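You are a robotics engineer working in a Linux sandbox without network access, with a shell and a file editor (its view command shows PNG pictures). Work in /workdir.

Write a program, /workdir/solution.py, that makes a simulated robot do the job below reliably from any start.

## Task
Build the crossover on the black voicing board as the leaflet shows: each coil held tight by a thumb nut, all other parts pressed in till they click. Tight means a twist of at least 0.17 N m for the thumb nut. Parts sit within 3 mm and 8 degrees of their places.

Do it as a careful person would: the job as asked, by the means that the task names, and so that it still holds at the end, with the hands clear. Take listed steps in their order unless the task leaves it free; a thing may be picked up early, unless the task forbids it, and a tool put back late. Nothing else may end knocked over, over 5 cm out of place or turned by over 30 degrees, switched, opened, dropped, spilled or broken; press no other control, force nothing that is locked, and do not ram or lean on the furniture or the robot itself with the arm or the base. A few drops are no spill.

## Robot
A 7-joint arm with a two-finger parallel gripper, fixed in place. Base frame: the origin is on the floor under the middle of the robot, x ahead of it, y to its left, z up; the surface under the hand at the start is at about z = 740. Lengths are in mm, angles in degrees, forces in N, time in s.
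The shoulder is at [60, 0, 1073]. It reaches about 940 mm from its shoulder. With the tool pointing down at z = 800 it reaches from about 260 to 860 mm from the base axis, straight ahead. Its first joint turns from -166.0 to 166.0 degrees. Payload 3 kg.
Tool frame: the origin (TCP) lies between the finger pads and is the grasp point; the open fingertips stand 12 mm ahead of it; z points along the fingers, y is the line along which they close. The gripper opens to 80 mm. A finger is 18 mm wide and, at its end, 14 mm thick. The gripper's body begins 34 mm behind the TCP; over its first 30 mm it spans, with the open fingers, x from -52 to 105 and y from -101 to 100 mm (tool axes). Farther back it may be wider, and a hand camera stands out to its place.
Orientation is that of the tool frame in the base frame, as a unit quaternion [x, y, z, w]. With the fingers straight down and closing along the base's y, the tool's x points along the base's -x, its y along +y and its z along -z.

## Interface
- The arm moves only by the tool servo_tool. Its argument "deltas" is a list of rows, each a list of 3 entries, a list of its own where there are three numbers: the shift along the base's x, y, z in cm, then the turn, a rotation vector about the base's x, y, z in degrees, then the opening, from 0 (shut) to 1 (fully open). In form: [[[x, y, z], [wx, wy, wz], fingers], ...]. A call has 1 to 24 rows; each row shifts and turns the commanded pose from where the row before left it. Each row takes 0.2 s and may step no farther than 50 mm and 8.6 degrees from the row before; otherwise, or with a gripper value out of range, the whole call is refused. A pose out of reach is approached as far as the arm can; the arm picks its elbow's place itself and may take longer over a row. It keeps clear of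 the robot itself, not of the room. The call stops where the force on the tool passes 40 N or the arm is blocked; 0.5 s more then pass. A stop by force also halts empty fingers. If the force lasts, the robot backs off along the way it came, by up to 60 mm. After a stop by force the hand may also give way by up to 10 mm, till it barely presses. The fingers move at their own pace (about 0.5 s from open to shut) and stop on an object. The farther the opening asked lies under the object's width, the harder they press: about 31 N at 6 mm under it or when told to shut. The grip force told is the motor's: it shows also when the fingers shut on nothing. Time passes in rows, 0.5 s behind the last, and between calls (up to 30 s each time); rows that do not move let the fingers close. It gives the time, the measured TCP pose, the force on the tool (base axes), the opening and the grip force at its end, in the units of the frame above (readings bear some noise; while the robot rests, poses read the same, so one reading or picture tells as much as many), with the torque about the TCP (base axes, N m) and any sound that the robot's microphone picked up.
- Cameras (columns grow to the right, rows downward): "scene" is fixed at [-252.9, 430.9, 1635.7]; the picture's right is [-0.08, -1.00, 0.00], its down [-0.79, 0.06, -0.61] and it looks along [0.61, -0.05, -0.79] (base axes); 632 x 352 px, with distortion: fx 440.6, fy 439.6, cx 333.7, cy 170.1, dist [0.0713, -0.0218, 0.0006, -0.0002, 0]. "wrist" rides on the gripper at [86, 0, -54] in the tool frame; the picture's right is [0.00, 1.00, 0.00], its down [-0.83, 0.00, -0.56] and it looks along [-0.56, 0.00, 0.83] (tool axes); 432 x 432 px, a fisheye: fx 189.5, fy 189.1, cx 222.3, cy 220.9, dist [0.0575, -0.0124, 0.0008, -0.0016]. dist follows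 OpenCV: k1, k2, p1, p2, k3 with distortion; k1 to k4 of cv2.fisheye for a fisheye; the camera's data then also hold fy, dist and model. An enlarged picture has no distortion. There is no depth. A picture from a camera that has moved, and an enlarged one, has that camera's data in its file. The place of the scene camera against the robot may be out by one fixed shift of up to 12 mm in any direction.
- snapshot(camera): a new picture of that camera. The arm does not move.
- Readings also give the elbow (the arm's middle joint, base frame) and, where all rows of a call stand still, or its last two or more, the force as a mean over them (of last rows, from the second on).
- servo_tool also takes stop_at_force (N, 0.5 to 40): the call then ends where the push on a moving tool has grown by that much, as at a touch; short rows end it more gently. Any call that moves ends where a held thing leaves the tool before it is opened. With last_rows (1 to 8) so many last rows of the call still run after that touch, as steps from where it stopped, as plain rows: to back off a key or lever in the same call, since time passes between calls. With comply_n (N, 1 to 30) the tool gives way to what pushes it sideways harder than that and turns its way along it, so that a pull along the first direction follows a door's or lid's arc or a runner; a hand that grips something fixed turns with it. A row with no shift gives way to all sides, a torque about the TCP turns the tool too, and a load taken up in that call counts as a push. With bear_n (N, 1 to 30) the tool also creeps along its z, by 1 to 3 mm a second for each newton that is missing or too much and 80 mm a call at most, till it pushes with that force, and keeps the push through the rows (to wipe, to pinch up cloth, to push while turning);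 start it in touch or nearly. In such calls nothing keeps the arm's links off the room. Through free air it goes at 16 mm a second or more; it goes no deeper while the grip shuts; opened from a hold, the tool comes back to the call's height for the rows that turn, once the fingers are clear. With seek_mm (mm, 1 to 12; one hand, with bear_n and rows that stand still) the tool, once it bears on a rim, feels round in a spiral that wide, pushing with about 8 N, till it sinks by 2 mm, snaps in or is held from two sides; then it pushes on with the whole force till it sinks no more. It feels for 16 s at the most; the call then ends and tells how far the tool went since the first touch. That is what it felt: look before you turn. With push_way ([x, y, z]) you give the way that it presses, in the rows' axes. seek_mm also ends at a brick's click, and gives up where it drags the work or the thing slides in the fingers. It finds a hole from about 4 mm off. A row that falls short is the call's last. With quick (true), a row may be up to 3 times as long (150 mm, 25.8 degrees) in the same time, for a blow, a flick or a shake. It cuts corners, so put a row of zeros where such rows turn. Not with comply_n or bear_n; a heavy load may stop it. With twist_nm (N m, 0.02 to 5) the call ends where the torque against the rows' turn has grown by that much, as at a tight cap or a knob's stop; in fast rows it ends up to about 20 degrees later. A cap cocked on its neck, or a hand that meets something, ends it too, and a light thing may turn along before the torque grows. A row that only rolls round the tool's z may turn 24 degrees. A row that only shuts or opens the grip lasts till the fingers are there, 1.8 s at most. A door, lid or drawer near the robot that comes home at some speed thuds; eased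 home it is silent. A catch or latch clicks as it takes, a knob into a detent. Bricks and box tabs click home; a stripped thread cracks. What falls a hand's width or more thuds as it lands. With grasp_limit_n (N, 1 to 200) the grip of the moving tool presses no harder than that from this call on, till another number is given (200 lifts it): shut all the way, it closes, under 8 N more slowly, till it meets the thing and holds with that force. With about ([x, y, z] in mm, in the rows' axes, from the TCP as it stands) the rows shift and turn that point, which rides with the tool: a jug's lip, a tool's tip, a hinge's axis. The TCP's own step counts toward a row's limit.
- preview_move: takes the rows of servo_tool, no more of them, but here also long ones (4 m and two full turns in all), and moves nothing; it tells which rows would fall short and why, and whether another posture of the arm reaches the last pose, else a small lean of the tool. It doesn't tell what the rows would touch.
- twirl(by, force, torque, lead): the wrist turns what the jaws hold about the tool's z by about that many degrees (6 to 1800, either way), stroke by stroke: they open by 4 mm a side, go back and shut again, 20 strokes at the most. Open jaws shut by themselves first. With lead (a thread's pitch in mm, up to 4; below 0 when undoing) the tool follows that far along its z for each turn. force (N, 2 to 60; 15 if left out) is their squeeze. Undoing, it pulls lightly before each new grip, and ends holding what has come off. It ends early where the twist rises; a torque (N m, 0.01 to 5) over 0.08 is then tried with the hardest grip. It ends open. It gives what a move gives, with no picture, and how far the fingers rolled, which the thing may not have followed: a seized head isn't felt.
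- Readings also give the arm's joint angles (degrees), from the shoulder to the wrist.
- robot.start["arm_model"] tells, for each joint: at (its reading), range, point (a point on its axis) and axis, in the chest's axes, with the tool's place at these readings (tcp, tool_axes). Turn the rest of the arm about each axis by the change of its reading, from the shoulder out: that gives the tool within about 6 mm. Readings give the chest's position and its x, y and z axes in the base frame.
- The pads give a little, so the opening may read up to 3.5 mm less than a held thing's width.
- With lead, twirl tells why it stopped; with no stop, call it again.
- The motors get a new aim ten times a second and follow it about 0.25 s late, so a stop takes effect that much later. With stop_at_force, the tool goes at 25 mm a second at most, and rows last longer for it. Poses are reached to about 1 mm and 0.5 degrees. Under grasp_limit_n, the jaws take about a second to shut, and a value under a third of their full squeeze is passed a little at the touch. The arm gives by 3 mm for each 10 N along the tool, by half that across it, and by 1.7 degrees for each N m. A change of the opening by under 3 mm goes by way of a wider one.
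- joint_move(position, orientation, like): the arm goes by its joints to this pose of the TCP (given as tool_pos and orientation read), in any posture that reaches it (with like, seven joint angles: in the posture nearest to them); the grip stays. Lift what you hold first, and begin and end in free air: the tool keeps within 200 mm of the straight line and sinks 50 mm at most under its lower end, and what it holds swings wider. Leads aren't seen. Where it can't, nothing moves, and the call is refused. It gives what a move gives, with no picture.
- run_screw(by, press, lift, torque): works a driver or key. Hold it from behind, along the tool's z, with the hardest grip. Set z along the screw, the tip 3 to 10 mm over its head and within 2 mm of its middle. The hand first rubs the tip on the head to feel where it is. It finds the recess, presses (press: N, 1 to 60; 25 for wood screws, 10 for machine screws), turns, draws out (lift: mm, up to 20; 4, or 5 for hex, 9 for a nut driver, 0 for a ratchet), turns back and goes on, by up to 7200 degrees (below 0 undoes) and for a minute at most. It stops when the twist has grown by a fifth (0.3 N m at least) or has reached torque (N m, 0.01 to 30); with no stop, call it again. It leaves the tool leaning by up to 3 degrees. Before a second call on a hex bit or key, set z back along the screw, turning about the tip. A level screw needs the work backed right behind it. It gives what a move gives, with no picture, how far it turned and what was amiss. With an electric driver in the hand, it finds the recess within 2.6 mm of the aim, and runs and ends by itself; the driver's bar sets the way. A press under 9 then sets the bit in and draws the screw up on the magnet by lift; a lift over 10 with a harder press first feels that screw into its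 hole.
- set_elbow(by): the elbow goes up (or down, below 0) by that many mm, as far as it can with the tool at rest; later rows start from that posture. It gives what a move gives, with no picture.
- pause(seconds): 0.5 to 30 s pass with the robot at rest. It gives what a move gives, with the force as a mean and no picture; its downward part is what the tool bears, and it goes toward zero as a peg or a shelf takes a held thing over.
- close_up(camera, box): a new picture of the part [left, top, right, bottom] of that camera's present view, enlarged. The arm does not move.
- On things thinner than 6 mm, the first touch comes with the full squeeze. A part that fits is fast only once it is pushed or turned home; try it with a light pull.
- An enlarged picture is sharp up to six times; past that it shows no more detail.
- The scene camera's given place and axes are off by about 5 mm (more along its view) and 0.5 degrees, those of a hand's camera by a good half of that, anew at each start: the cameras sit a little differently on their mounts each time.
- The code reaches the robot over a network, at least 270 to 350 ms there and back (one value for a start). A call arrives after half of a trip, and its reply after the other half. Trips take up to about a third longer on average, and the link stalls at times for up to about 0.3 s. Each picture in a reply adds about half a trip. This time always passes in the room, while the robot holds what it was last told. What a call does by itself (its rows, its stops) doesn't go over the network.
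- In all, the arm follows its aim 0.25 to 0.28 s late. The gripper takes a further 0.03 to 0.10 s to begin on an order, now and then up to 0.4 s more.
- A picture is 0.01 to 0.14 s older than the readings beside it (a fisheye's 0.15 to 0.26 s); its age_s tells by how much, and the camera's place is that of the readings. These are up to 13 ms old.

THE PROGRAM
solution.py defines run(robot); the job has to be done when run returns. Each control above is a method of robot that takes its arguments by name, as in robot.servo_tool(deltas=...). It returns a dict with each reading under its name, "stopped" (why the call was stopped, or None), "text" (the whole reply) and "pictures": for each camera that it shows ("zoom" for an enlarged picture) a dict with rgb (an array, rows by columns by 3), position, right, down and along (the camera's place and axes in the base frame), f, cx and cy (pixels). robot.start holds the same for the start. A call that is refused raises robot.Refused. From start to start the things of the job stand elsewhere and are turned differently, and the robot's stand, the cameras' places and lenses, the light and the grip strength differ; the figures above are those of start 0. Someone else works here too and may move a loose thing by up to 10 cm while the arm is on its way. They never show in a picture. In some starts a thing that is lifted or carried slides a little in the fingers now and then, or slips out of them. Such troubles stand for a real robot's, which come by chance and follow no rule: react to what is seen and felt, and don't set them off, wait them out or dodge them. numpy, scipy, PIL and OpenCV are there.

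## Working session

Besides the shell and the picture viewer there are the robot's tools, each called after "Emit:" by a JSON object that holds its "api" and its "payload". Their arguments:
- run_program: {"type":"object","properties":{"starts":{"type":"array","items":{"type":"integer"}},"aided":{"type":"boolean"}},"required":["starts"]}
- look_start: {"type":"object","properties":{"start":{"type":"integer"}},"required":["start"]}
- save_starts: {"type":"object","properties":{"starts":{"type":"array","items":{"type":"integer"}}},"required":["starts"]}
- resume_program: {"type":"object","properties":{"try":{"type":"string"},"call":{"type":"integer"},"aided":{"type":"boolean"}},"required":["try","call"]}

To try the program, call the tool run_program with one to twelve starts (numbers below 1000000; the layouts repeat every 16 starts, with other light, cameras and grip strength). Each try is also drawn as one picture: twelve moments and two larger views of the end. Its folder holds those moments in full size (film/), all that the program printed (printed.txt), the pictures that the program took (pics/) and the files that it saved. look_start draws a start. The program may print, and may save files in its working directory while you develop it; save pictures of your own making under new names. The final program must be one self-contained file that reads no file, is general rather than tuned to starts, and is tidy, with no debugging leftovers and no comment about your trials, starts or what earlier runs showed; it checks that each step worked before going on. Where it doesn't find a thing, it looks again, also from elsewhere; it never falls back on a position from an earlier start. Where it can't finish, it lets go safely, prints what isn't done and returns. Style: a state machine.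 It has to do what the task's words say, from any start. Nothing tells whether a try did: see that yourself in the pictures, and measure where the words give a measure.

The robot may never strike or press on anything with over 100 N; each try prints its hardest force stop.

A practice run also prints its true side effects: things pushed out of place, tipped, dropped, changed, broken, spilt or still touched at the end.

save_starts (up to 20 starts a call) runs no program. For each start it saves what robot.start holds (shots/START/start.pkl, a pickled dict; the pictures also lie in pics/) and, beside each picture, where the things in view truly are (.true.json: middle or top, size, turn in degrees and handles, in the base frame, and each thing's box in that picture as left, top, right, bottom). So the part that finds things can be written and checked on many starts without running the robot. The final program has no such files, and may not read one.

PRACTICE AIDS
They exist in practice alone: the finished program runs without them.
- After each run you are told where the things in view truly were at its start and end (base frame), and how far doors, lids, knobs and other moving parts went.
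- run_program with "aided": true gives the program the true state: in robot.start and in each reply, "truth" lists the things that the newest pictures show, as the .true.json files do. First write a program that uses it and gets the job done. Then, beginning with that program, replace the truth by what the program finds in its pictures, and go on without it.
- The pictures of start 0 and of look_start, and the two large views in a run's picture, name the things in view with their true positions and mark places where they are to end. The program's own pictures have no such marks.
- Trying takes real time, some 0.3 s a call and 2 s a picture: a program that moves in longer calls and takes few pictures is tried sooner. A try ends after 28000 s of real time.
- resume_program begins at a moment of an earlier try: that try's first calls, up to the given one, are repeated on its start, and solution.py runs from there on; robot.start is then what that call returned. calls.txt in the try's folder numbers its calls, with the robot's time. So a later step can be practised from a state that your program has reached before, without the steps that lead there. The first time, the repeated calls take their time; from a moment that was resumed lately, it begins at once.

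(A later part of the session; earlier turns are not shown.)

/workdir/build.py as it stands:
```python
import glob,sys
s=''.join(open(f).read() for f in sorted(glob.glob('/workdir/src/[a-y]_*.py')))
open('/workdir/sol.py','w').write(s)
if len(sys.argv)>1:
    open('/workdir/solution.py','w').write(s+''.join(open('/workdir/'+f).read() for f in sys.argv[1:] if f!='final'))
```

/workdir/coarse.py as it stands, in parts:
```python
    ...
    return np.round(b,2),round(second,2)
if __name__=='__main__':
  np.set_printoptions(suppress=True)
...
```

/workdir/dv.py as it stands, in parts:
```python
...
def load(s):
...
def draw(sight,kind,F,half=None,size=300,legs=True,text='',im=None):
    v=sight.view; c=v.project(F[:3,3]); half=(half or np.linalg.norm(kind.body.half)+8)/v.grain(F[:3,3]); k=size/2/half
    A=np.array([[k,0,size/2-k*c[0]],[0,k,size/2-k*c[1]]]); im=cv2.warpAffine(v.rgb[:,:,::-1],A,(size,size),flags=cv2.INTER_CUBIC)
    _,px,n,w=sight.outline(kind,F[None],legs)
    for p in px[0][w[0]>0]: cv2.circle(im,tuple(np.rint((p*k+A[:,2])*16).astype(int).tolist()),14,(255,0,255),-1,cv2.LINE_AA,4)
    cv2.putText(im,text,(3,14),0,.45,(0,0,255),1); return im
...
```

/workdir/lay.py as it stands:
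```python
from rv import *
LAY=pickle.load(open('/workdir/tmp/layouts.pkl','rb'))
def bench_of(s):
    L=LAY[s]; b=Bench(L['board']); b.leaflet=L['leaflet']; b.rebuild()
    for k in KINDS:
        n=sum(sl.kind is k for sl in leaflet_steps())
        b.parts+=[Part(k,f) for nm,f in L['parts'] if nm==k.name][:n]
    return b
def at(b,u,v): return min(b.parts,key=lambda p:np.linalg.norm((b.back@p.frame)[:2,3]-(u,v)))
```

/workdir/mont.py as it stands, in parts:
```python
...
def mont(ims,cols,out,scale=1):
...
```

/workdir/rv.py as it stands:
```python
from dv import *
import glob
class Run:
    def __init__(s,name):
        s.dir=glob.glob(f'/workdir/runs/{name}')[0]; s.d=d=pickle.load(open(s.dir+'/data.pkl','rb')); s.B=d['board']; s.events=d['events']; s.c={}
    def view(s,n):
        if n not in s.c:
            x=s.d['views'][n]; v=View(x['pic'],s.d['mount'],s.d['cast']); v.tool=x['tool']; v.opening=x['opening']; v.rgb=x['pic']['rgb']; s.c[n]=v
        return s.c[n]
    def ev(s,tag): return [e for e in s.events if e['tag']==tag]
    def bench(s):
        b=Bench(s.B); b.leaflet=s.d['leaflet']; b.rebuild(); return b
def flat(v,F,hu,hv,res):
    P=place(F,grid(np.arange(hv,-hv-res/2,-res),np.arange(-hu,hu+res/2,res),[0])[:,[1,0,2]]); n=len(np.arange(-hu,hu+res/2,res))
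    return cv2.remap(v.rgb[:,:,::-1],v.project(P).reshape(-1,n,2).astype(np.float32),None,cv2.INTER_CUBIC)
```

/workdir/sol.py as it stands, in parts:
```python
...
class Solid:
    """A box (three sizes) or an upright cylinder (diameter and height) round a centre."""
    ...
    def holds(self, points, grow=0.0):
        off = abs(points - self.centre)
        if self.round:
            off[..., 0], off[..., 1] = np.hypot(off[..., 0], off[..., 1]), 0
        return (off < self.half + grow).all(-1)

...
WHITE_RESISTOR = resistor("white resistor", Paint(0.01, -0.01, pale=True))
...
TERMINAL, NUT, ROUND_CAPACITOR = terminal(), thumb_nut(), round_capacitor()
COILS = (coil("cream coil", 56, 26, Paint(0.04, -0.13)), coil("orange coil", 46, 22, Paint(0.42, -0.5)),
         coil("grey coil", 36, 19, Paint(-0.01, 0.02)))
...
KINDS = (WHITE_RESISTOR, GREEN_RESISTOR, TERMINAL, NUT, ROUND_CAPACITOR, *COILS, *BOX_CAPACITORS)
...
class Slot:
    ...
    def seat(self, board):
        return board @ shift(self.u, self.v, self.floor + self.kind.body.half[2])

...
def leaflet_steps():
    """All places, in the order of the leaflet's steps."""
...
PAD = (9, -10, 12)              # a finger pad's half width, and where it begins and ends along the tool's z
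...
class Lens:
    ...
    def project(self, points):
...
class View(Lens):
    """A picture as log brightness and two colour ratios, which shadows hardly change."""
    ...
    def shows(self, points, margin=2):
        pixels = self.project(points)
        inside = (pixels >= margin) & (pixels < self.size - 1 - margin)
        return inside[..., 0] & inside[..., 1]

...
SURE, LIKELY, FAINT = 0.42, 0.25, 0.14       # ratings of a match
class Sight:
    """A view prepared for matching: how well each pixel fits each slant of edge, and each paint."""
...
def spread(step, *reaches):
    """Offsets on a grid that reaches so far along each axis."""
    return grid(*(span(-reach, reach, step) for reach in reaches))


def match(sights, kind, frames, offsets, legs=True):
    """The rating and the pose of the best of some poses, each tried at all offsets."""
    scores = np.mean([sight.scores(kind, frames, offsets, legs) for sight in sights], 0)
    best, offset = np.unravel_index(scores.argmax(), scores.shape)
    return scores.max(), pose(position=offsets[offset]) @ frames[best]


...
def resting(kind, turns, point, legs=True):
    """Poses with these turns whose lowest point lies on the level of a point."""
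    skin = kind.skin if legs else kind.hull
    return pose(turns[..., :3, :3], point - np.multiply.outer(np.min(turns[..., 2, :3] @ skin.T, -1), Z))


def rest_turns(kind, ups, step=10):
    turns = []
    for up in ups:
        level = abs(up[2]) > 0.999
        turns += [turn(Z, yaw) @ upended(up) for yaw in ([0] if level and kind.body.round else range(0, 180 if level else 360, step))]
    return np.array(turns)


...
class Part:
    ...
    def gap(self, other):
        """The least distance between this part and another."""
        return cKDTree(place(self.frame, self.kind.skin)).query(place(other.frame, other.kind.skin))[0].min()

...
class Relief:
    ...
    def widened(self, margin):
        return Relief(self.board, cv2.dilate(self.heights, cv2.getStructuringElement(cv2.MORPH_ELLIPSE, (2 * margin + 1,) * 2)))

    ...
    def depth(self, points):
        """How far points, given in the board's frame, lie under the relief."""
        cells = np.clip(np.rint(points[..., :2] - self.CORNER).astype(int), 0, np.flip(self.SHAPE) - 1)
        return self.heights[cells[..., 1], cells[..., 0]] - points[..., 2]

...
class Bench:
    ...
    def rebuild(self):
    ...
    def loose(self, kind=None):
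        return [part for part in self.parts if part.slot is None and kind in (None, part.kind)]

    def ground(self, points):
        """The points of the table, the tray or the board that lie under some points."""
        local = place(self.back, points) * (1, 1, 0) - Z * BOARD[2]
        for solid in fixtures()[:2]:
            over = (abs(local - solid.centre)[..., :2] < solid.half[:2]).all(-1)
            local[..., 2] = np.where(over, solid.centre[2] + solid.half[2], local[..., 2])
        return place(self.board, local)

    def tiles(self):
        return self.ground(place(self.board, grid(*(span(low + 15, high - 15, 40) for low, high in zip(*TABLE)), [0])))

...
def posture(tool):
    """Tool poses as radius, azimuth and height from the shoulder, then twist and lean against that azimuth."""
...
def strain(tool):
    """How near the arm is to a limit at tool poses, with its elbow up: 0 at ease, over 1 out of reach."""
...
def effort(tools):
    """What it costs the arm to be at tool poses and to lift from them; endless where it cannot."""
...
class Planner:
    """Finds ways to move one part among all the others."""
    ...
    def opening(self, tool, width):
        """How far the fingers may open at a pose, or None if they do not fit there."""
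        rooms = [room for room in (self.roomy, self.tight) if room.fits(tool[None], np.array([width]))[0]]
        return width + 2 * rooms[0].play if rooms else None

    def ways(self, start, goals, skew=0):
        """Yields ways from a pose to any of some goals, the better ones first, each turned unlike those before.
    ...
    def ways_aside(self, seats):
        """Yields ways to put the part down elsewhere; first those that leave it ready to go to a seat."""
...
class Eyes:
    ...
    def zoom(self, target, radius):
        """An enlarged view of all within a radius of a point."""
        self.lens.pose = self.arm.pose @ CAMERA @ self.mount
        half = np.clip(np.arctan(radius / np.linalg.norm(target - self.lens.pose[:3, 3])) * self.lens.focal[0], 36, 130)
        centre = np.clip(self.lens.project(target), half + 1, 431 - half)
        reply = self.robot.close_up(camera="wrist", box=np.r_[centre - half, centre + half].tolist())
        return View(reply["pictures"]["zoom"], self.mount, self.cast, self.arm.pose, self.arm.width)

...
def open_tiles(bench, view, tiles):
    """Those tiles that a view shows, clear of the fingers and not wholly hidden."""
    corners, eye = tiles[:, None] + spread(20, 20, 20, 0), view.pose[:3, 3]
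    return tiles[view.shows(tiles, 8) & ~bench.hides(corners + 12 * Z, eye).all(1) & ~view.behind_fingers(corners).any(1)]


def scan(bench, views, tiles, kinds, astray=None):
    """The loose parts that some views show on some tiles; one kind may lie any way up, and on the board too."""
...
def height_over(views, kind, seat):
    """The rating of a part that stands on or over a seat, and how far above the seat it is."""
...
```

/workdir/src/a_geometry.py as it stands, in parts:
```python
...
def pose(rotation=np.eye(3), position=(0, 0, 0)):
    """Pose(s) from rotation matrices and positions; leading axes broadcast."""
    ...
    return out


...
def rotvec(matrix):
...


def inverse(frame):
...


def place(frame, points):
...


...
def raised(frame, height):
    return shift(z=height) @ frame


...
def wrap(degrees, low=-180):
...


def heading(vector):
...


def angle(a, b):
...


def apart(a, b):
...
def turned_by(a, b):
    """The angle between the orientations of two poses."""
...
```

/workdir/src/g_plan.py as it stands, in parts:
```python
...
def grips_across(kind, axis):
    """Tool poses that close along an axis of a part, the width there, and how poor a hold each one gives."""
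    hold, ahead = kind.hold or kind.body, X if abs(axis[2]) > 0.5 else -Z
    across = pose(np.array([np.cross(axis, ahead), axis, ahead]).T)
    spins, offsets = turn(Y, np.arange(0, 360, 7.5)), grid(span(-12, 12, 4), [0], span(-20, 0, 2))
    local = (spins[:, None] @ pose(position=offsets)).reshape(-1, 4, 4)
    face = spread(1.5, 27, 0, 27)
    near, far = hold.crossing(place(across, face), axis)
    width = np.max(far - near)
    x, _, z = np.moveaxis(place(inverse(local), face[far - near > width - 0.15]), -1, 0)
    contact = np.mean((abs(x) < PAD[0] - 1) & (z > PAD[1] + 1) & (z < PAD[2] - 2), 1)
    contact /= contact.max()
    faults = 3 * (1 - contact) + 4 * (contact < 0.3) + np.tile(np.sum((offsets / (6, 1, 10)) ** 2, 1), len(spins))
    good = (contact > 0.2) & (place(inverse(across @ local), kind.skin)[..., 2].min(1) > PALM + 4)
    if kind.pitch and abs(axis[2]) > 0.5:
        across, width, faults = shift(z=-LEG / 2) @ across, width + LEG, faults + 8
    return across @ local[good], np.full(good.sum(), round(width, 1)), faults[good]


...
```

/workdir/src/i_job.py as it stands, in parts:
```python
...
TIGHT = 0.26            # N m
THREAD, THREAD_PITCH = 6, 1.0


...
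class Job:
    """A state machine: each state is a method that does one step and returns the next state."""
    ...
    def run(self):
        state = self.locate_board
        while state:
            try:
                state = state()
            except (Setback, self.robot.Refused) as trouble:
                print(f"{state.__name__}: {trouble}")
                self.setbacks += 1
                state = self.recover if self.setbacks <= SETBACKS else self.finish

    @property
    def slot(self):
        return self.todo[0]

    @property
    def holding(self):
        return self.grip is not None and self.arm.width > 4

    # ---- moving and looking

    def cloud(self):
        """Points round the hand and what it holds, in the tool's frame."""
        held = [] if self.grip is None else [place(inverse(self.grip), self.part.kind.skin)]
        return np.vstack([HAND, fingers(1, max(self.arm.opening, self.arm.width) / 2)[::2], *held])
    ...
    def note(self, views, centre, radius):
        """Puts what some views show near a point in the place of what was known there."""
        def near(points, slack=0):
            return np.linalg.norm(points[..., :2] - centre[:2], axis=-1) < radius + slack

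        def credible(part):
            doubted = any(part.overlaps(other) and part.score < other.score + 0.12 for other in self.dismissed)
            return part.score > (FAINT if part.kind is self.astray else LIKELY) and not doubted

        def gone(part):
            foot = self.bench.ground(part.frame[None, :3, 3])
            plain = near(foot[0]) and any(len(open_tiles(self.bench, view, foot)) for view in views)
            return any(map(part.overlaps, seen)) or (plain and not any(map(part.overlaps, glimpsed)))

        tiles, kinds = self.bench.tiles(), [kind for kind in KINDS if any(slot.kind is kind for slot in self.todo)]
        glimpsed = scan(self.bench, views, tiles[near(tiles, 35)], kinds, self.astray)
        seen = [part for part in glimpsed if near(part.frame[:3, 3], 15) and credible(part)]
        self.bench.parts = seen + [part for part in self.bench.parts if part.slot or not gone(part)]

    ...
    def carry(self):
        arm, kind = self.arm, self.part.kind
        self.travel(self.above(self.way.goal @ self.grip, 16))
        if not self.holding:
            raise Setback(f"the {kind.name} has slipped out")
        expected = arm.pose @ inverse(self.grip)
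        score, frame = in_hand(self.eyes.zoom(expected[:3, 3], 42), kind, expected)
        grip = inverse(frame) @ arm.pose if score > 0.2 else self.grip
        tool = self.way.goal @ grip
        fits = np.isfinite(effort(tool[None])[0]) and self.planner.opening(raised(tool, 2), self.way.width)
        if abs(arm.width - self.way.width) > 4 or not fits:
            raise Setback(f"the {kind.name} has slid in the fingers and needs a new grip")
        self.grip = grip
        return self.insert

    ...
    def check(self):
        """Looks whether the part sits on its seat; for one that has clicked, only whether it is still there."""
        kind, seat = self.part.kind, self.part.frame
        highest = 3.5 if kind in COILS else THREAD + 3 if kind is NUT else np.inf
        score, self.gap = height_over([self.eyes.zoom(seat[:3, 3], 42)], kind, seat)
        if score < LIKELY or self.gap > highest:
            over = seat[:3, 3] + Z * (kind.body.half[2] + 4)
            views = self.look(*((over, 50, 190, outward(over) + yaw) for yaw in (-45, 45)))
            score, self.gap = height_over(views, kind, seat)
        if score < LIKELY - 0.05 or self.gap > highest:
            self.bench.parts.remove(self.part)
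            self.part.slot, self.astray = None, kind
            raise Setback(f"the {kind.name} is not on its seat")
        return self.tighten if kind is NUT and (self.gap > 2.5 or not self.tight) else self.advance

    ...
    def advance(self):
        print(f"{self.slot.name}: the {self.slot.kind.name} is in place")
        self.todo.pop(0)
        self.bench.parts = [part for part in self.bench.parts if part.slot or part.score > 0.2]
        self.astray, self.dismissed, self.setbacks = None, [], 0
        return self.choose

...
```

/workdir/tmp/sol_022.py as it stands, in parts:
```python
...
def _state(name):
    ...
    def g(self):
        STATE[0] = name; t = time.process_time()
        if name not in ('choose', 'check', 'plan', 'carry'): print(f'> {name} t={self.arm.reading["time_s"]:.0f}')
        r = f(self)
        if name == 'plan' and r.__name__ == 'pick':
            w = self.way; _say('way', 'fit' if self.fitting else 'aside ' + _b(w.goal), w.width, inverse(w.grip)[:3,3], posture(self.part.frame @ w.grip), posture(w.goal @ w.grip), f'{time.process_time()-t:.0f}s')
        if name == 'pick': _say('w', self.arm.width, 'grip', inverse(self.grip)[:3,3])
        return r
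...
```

```bash
cd /workdir; python3 - <<'E'
def sub(f,a,b):
    s=open(f).read(); assert s.count(a)==1,(f,a,s.count(a)); open(f,'w').write(s.replace(a,b))
f='src/i_job.py'
sub(f,'''        tool = self.way.goal @ grip
        fits = np.isfinite(effort(tool[None])[0]) and self.planner.opening(raised(tool, 2), self.way.width)
        if abs(arm.width - self.way.width) > 4 or not fits:
''','''        tool, kept = self.way.goal @ grip, apart(grip, self.grip) < 2 and turned_by(grip, self.grip) < 3
        fits = kept or (np.isfinite(effort(tool[None])[0]) and self.planner.opening(raised(tool, 2), self.way.width))
        if abs(arm.width - self.way.width) > 4 or not fits:
''')
sub(f,'''        highest = 3.5 if kind in COILS else THREAD + 3 if kind is NUT else np.inf
        score, self.gap = height_over([self.eyes.zoom(seat[:3, 3], 42)], kind, seat)
        if score < LIKELY or self.gap > highest:
''','''        highest = 3.5 if kind in COILS else THREAD + 3 if kind is NUT else np.inf
        score, self.gap = height_over([self.eyes.zoom(seat[:3, 3], 42)], kind, seat)
        if score < LIKELY or self.gap > (SNUG if self.tight else highest):
''')
sub(f,'(self.gap > 2.5 or not self.tight)','(self.gap > SNUG or not self.tight)')
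sub(f,'THREAD, THREAD_PITCH = 6, 1.0','THREAD, THREAD_PITCH = 6, 1.0\nSNUG = 2.5              # the widest gap that may seem to be under a tight thumb nut')
sub(f,'''        self.bench.parts = [part for part in self.bench.parts if part.slot or part.score > 0.2]
''','''        self.bench.parts = [part for part in self.bench.parts if part.slot or (part.kind in self.wanted and part.score > 0.2)]
''')
sub(f,'''    @property
    def holding(self):''','''    @property
    def wanted(self):
        return [kind for kind in KINDS if any(slot.kind is kind for slot in self.todo)]

    @property
    def holding(self):''')
sub(f,'''        tiles, kinds = self.bench.tiles(), [kind for kind in KINDS if any(slot.kind is kind for slot in self.todo)]
        glimpsed = scan(self.bench, views, tiles[near(tiles, 35)], kinds, self.astray)''','''        tiles = self.bench.tiles()
        glimpsed = scan(self.bench, views, tiles[near(tiles, 35)], self.wanted, self.astray)''')
sub(f,'except (Setback, self.robot.Refused) as trouble:','except (Setback, self.robot.Refused, ValueError) as trouble:')
E
cat > shim.py <<'E'


# ======================= dev shim
import sys, time, pickle, traceback, resource
np.set_printoptions(precision=2, suppress=True, linewidth=200)
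LOG = dict(views=[], events=[]); TRUTH = [[]]; T0 = time.time()
WALL, ROBOT_S = 110 * 60, 5200
class Abort(BaseException): pass
def _say(*a): print('   ', *a)
def _wrap(owner, name, after):
    f = getattr(owner, name) if not isinstance(owner, dict) else owner[name]
    def g(*a, **k):
        t = time.process_time(); r = f(*a, **k); after(r, time.process_time() - t, *a, **k); return r
    g.__name__ = name
    if isinstance(owner, dict): owner[name] = g
    else: setattr(owner, name, g)
class Proxy:
    def __init__(s, r): s.r, s.start, s.Refused, s.text = r, r.start, r.Refused, ''
    def __getattr__(s, n):
        f = getattr(s.r, n)
        def g(**k):
            if time.time() - T0 > WALL or JOB.arm.reading.get('time_s', 0) > ROBOT_S: raise Abort()
            try: d = f(**k)
            except s.r.Refused as e: _say('refused', n, str(e)[:200]); raise
            if d.get('truth'): TRUTH[0] = d['truth']
            s.text = d.get('text', ''); return d
        return g
def _true(kind, F):
    ts = [t for t in TRUTH[0] if t['name'] == kind.name]
    if not ts: return ''
    c = place(F, [0, 0, -3.5 * bool(kind.pitch)]); t = min(ts, key=lambda t: np.linalg.norm(t['centre'] - c))
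    return f"TRUE {(inverse(JOB.bench.board)[:3,:3] @ (t['centre'] - c)).round(1)} yaw {wrap(t['yaw'] - heading(F[:3,0])):.0f} tilt {t['tilt']}"
_V0 = View.__init__
def _v(self, picture, *a, **k):
    _V0(self, picture, *a, **k); self.n = len(LOG['views']); LOG['views'].append(dict(pic=picture, tool=self.tool, opening=self.opening))
View.__init__ = _v
def _b(F):
    B = inverse(JOB.bench.board) @ F
    return f'{B[:3,3].round(1)} yaw {heading(B[:3,0]):.0f} tilt {angle(B[:3,2],Z):.0f}'
def _ev(tag, views, **k): LOG['events'].append(dict(tag=tag, views=[v.n for v in views], truth=TRUTH[0], **k))
_wrap(globals(), 'calibrate', lambda r, t, views, b: (_say('cal', r[0][:3,3], heading(r[0][:3,0]).round(2), r[1][:3,3], rotvec(r[1]), round(r[2],3), f'{t:.0f}s'), _ev('cal', views, board=b)))
_wrap(globals(), 'find_board', lambda r, t, *a: _say('board', r[0][:3,3], heading(r[0][:3,0]).round(1), round(r[1],2)))
_wrap(globals(), 'find_leaflet', lambda r, t, *a: _say('leaflet', _b(r[0]), round(r[1],2), f'{t:.0f}s'))
_wrap(globals(), 'scan', lambda r, t, b, views, tiles, kinds, astray=None: (_say('scan', [v.n for v in views], ', '.join(f'{p.kind.name[:7]} {p.score:.2f}' for p in r), f'{t:.0f}s'), _ev('scan', views, parts=[(p.kind.name, p.frame, p.score) for p in r], astray=astray and astray.name)))
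_wrap(globals(), 'locate', lambda r, t, views, kind, frame, floor, tumbled: (_say('locate', kind.name, f'{r[0]:.2f}', _b(r[1]), _true(kind, r[1]), f'{t:.0f}s'), _ev('locate', views, kind=kind.name, start=frame, floor=floor, tumbled=tumbled, frame=r[1], score=r[0])))
_wrap(globals(), 'find_legs', lambda r, t, views, kind, frame: (_say('legs', f'{r[0]:.2f}', _b(r[1]), 'x', r[1][:3,0], _true(kind, r[1])), _ev('legs', views, kind=kind.name, start=frame, frame=r[1], score=r[0])))
def _ih(r, t, view, kind, frame):
    T = inverse(view.tool); _say('hand', view.n, f'{r[0]:.2f}', (T @ r[1])[:3,3] - (T @ frame)[:3,3], rotvec(T @ r[1] @ inverse(T @ frame)), _true(kind, r[1]), '| expected', _true(kind, frame) if r[1] is not frame else '')
    _ev('hand', [view], kind=kind.name, start=frame, frame=r[1], score=r[0])
_wrap(globals(), 'in_hand', _ih)
_wrap(globals(), 'height_over', lambda r, t, views, kind, seat: (_say('check', views[0].n, f'{r[0]:.2f}', r[1], _true(kind, seat)), _ev('check', views, kind=kind.name, start=seat, frame=raised(seat, r[1]), score=r[0])))
def _re(r, t, arm, corners):
    if not r: _say('unreachable', posture(corners[-1]).round(), strain(np.array(corners)).max().round(2), np.round(arm.reading['joint angles']), arm.robot.text[18:130])
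_wrap(Arm, 'reaches', _re)
STATE = ['']; LOW = [9999, 0]
def _call(r, t, arm, control, **k):
    d = arm.reading; j = JOB; LOW[0] = min(LOW[0], d['elbow'][2]); LOW[1] = max(LOW[1], arm.drift)
    if control == 'joint_move': _say('unwound', np.round(d['joint angles']), r or '')
    elif control == 'twirl': _say('  twirl', k['by'], d.get('fingers rolled'), arm.pose[:3,3] - j.slot.seat(j.bench.board)[:3,3], d.get('heard') or '', _true(NUT, j.slot.seat(j.bench.board)), (r or '')[:70])
    elif 'bear_n' in k or r or d.get('heard') or VERBOSE or 'out of reach' in d['text']:
        ref = j.way.goal @ j.grip if j.grip is not None else None
        e = (inverse(j.bench.board)[:3,:3] @ (arm.pose[:3,3] - ref[:3,3]), rotvec(arm.pose @ inverse(ref)).round(1)) if ref is not None else (arm.pose[:3,3],)
        _say(' ', control[:5], len(k.get('deltas', [])), *[f'{x}={k[x]}' for x in ('bear_n','seek_mm') if x in k], *e, 'F', d.get('mean force', d['contact_force']), 'w', d['gripper_width'], d.get('heard') or '',
             'SHORT' * ('out of reach' in d['text']), (r or '').replace('the force on the tool changed by as much as was asked','FORCE').replace('stopped in ','').split(';')[0][:90])
_wrap(Arm, 'call', _call)
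VERBOSE = False
def _state(name):
    f = getattr(Job, name)
    def g(self):
        STATE[0] = name; t = time.process_time()
        if name not in ('choose', 'check', 'plan', 'carry', 'advance'): print(f'> {name} t={self.arm.reading["time_s"]:.0f} j3={self.arm.reading["joint angles"][2]:.0f}')
        try: r = f(self)
        except ValueError: traceback.print_exc(file=sys.stdout); raise
        if name == 'plan' and r.__name__ == 'pick':
            w = self.way; _say('way', 'fit' if self.fitting else 'aside ' + _b(w.goal), w.width, inverse(w.grip)[:3,3], posture(self.part.frame @ w.grip).round(), posture(w.goal @ w.grip).round(), f'{time.process_time()-t:.0f}s')
        if name == 'pick': _say('w', self.arm.width, 'grip', inverse(self.grip)[:3,3])
        return r
    g.__name__ = name; setattr(Job, name, g)
for _n in 'locate_board calibrate survey choose inspect find_legs plan pick carry insert set_down tighten advance recover finish check look_around make_room'.split(): _state(_n)
def run(robot):
    global JOB
    out = sys.stdout; sys.stdout = open('log.txt', 'w', buffering=1)
    if 'BEFORE' in globals(): BEFORE(robot)
    JOB = Job(Proxy(robot))
    try:
        if 'PRE' in globals(): PRE(JOB)
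        JOB.run()
    except (Exception, Abort): traceback.print_exc(file=sys.stdout); print('CRASH', file=out)
    b = JOB.bench
    pickle.dump(dict(events=LOG['events'], board=b and b.board, leaflet=b and b.leaflet, mount=JOB.eyes.mount, cast=JOB.eyes.cast,
        parts=b and [(p.kind.name, p.frame, p.score, p.slot and p.slot.name) for p in b.parts], views=LOG['views']), open('data.pkl', 'wb'))
    print('left', len(JOB.todo), 'cpu', round(time.process_time()), 'min', round((time.time() - T0) / 60), 'MB', resource.getrusage(0).ru_maxrss // 1024, 'elbow,j3', LOW, file=out)
E
cat > t_job.py <<'E'
from lay import *
import resource
def sim(b,verbose=False):
    out=[]; todo=leaflet_steps()
    for slot in todo:
        if not b.loose(slot.kind): out.append(slot.name+':none'); continue
        n=0; part=None; tag=''
        while n<10:
            clearing=part is not None; part=part or b.loose(slot.kind)[0]
            seats=next(s for s in todo[todo.index(slot):] if s.kind is part.kind).seats(b.board)
            P=Planner(b,part); w=None if clearing else next(P.ways(part.frame,seats),None)
            if w: part.frame,part.slot=w.goal,slot; g=inverse(w.grip)[:3,3]; tag+='!'*(np.linalg.norm(g)>16.5); break
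            w=next(P.ways_aside(seats),None); n+=1
            if w: tag+='a' if w.width in P.widths else 's'; part.frame=w.goal; part=None; continue
            o=sorted([x for x in b.loose() if x is not part and x.gap(part)<60],key=part.gap); tag+='r'
            if not o: n=99; break
            part=o[n//4%len(o)]
        if n>=10: tag+=f' FAIL {(b.back@part.frame)[:3,3].round() if part else ""} r={posture(part.frame)[0] if part else 0:.0f}'; b.parts.remove(part or b.loose(slot.kind)[0])
        if tag: out.append(slot.name+':'+tag)
    return out
if __name__=='__main__':
    for a in sys.argv[1:]:
        t=time.process_time(); ids=list(map(int,a.split(','))); b=bench_of(ids[0])
        if len(ids)>1:
            B=LAY[ids[1]]['board']; M=B@b.back; L=B@inverse(LAY[ids[2]]['board'])@LAY[ids[2]]['leaflet']; ps=b.parts
            b=Bench(B); b.leaflet=L; b.rebuild()
            b.parts=[Part(p.kind,M@p.frame) for p in ps]; b.parts=[p for p in b.parts if 235<posture(p.frame)[0]<860 and b.fixed.widened(4).depth(place(b.back@p.frame,p.kind.hull)).max()<(5 if p.kind.pitch else 1)+99*(abs((b.back@p.frame)[1,3])<110)]
        print(a,' '.join(sim(b)),f'{time.process_time()-t:.0f}s',resource.getrusage(0).ru_maxrss//1024,flush=True)
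E
python3 build.py; (python3 t_job.py 1 10 0 2 3 4 5 6 > tmp/j1.txt 2>&1 &  python3 t_job.py 7 8 9 11 12 13 14 15 > tmp/j2.txt 2>&1; wait); cat tmp/j1.txt tmp/j2.txt
```

```text
Traceback (most recent call last):
  File "/workdir/t_job.py", line 28, in <module>
    print(a,' '.join(sim(b)),f'{time.process_time()-t:.0f}s',resource.getrusage(0).ru_maxrss//1024,flush=True)
                     ~~~^^^
  File "/workdir/t_job.py", line 12, in sim
    if w: part.frame,part.slot=w.goal,slot; g=inverse(w.grip)[:3,3]; tag+='!'*(np.linalg.norm(g)>16.5); break
                                                                          ~~~^^~~~~~~~~~~~~~~~~~~~~~~~
TypeError: can't multiply sequence by non-int of type 'numpy.bool'
Traceback (most recent call last):
  File "/workdir/t_job.py", line 28, in <module>
    print(a,' '.join(sim(b)),f'{time.process_time()-t:.0f}s',resource.getrusage(0).ru_maxrss//1024,flush=True)
                     ~~~^^^
  File "/workdir/t_job.py", line 12, in sim
    if w: part.frame,part.slot=w.goal,slot; g=inverse(w.grip)[:3,3]; tag+='!'*(np.linalg.norm(g)>16.5); break
                                                                          ~~~^^~~~~~~~~~~~~~~~~~~~~~~~
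TypeError: can't multiply sequence by non-int of type 'numpy.bool'
```

```bash
cd /workdir; sed -i "s/'!'\*(np.linalg.norm(g)>16.5)/'!'*int(np.linalg.norm(g)>16.5)/" t_job.py; (timeout 550 python3 t_job.py 1 10 0 2 3 4 5 6 > tmp/j1.txt 2>&1 &  timeout 550 python3 t_job.py 7 8 9 11 12 13 14 15 > tmp/j2.txt 2>&1; wait); cat tmp/j1.txt tmp/j2.txt
```

```text
1 L3:none 17s 384
10 HIGH:a C4:a 33s 413
0 R2:a L3:none C4:a 27s 413
2 C5:a 25s 413
3 C4:a C5:! 21s 413
4  13s 413
5 R1:a 21s 413
6 C5:none 14s 413
7 C5:none 19s 384
8  17s 420
9 C5:none 16s 420
11 C4:a 21s 420
12 C4:! C5:none 13s 420
13 C4:a 20s 420
14 C5:a 21s 420
15 C4:a C5:none 21s 420
```

```bash
cd /workdir; python3 - <<'E'
def sub(f,a,b):
    s=open(f).read(); assert s.count(a)==1,(f,a,s.count(a)); open(f,'w').write(s.replace(a,b))
sub('src/g_plan.py','''    x, _, z = np.moveaxis(place(inverse(local), face[far - near > width - 0.15]), -1, 0)
    contact = np.mean((abs(x) < PAD[0] - 1) & (z > PAD[1] + 1) & (z < PAD[2] - 2), 1)
    contact /= contact.max()
''','''    pad = Solid((2 * PAD[0] - 2, 1, PAD[2] - PAD[1] - 3), Z * (PAD[1] + PAD[2] - 1) / 2)
    touched = face[far - near > width - 0.15]
    contact = np.concatenate([pad.holds(place(inverse(spin), touched) - offsets[:, None]).mean(1) for spin in spins])
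    contact /= contact.max()
''')
E
python3 build.py; python3 t_job.py 4; cat > t5.py <<'E'
from rv import *
ims=[]
for s,k,uv in ((0,COILS[2],(-207,-95)),(1,COILS[2],None),(11,COILS[2],(-347,-164)),(0,NUT,(-159.5,-185.4)),(2,WHITE_RESISTOR,(-113,-176))):
    r=Run(f'022_start{s}'); e=r.ev('scan')[0]; b=r.bench()
    if uv is None: uv=place(b.back,[t for t in pickle.load(open('shots/1/start.pkl','rb')).get('truth',[]) or __import__('json').load(open('shots/1/pics/000_scene.true.json')) if t['name']=='grey coil'][0]['centre'])[:2]
    c=place(b.table,[*uv,k.body.half[2]]); print(s,k.name,[(n,round(sc,2),(f[:3,3]-c).round()) for n,f,sc in e['parts'] if np.linalg.norm(f[:3,3]-c)<40])
    for n in e['views']:
        v=r.view(n)
        if v.shows(c):
            S=Sight(v,c); sc,F=match([S],k,resting(k,rest_turns(k,[Z]),b.ground(c),legs=False),spread(1,12,12,0),legs=False)
            print('   view',n,round(sc,2),v.project(c).round(),len(open_tiles(b,v,b.ground(c[None])))); ims.append(draw(S,k,F,half=70,size=250,text=f'{s} {n} {sc:.2f}'))
mont(ims,5,'tmp/a.png')
E
python3 t5.py
```

```text
4  16s 213
0 grey coil [('grey coil', np.float64(0.6), array([-0., -1.,  0.]))]
   view 10 0.52 [ 81. 102.] 1
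   view 13 0.58 [308. 278.] 1Traceback (most recent call last):
  File "/workdir/t5.py", line 5, in <module>
    if uv is None: uv=place(b.back,[t for t in pickle.load(open('shots/1/start.pkl','rb')).get('truth',[]) or __import__('json').load(open('shots/1/pics/000_scene.true.json')) if t['name']=='grey coil'][0]['centre'])[:2]
                                                                                                                                                                                   ~^^^^^^^^
TypeError: string indices must be integers, not 'str'
```

View /workdir/tmp/a.png

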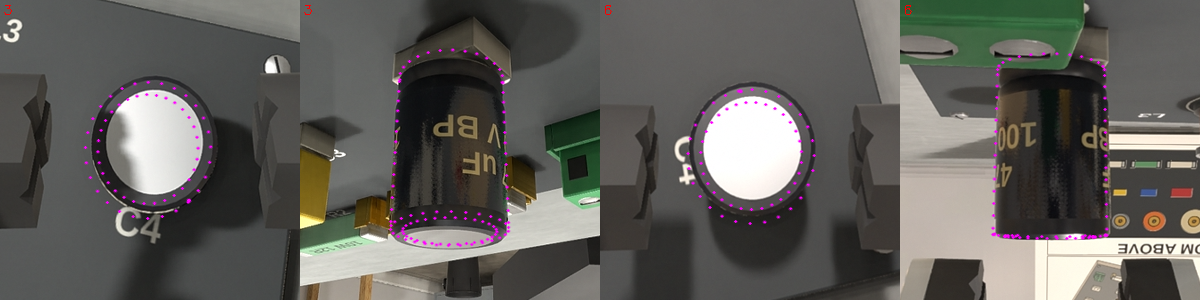

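```bash
cd /workdir; python3 - <<'E'
import json
d=json.load(open('shots/1/pics/000_scene.true.json')); print([(t['centre']) for t in d['things'] if 'nut' in t['name']])
E
cat > t5.py <<'E'
from rv import *
import json
ims=[]
r=Run('022_start1'); nuts=[place(inverse(r.B),t['centre'])[:2] for t in json.load(open('shots/1/pics/000_scene.true.json'))['things'] if 'nut' in t['name']]
for s,k,uv in [(11,COILS[2],(-347,-164)),(0,NUT,(-159.5,-185.4)),(2,WHITE_RESISTOR,(-113,-176))]+[(1,NUT,n) for n in nuts]:
    r=Run(f'022_start{s}'); e=r.ev('scan')[0]; b=r.bench()
    c=place(b.table,[*uv,k.body.half[2]]); print(s,k.name,np.round(uv),[(n,round(sc,2),(f[:3,3]-c).round()) for n,f,sc in e['parts'] if np.linalg.norm(f[:3,3]-c)<40])
    for n in e['views']:
        v=r.view(n)
        if v.shows(c):
            S=Sight(v,c); sc,F=match([S],k,resting(k,rest_turns(k,[Z]),b.ground(c),legs=False),spread(1,12,12,0),legs=False)
            print('   view',n,round(sc,2),v.project(c).round(),len(open_tiles(b,v,b.ground(c[None])))); ims.append(draw(S,k,F,half=70,size=250,text=f'{s} {n} {sc:.2f}'))
r=Run('022_start0'); ims+=[cv2.resize(r.view(n).rgb[:,:,::-1],(250,250)) for n in r.ev('scan')[0]['views']]
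mont(ims,6,'tmp/a.png')
E
python3 t5.py
```

```text
[[221.0, 606.0, 747.0], [178.0, 500.0, 747.0], [168.0, 625.0, 747.0]]
11 grey coil [-347 -164] []
   view 10 0.63 [276. 176.] 1
0 thumb nut [-160. -185.] [('thumb nut', np.float64(0.21), array([-0.,  0.,  0.]))]
   view 13 0.19 [314. 157.] 1
2 white resistor [-113 -176] [('white resistor', np.float64(0.27), array([-1., -0.,  0.]))]
   view 13 0.26 [242. 139.] 1
1 thumb nut [-207.  -91.] [('thumb nut', np.float64(0.79), array([-0., -1.,  0.]))]
   view 10 0.78 [ 67. 126.] 1
   view 13 0.23 [305. 281.] 1
1 thumb nut [-163. -196.] [('thumb nut', np.float64(0.17), array([-1.,  0.,  0.]))]
   view 13 0.18 [321. 144.] 1
1 thumb nut [-258. -115.] [('thumb nut', np.float64(0.47), array([ 0., -1.,  0.]))]
   view 10 0.23 [142. 147.] 1
   view 13 0.42 [368. 279.] 1
```

View /workdir/tmp/a.png

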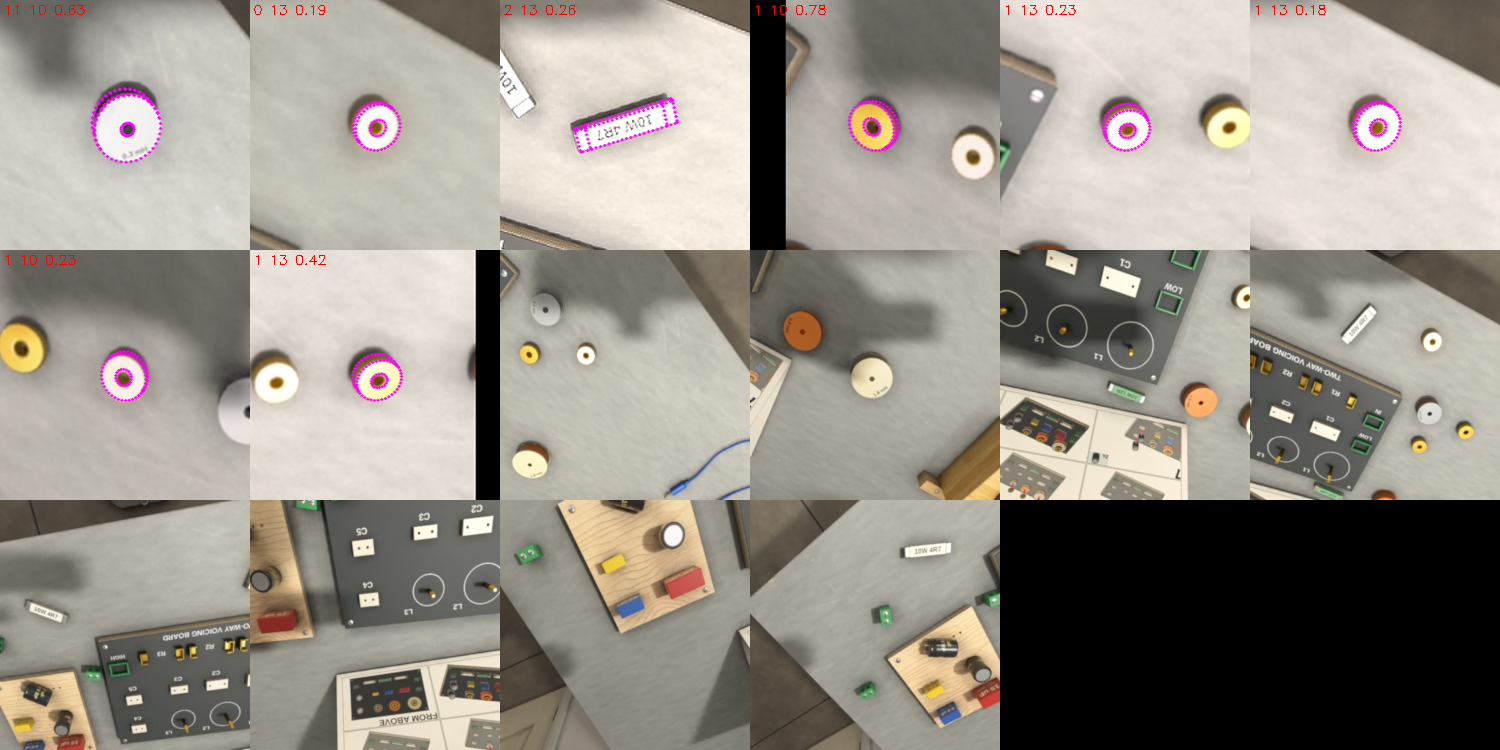

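```bash
cd /workdir && ls && wc -l src/*.py shim.py build.py
```

```text
ba.py
ba2.py
ba3.py
build.py
coarse.py
collect.py
dev.py
dv.py
lay.py
lib0.py
lib1.py
mklay.py
mkprobe.py
mont.py
pics
runs
rv.py
shim.py
shots
sol.py
solution.py
src
start0
sweep.py
t1.py
t2.py
t3.py
t4.py
t5.py
t_cal.py
t_close.py
t_col.py
t_dims.py
t_hand.py
t_job.py
t_plan.py
t_survey.py
tmp
  118 src/a_geometry.py
  265 src/b_things.py
  151 src/c_view.py
  228 src/d_match.py
  111 src/e_bench.py
  153 src/f_arm.py
  142 src/g_plan.py
   94 src/h_eyes.py
  418 src/i_job.py
   92 shim.py
    5 build.py
 1777 total
```

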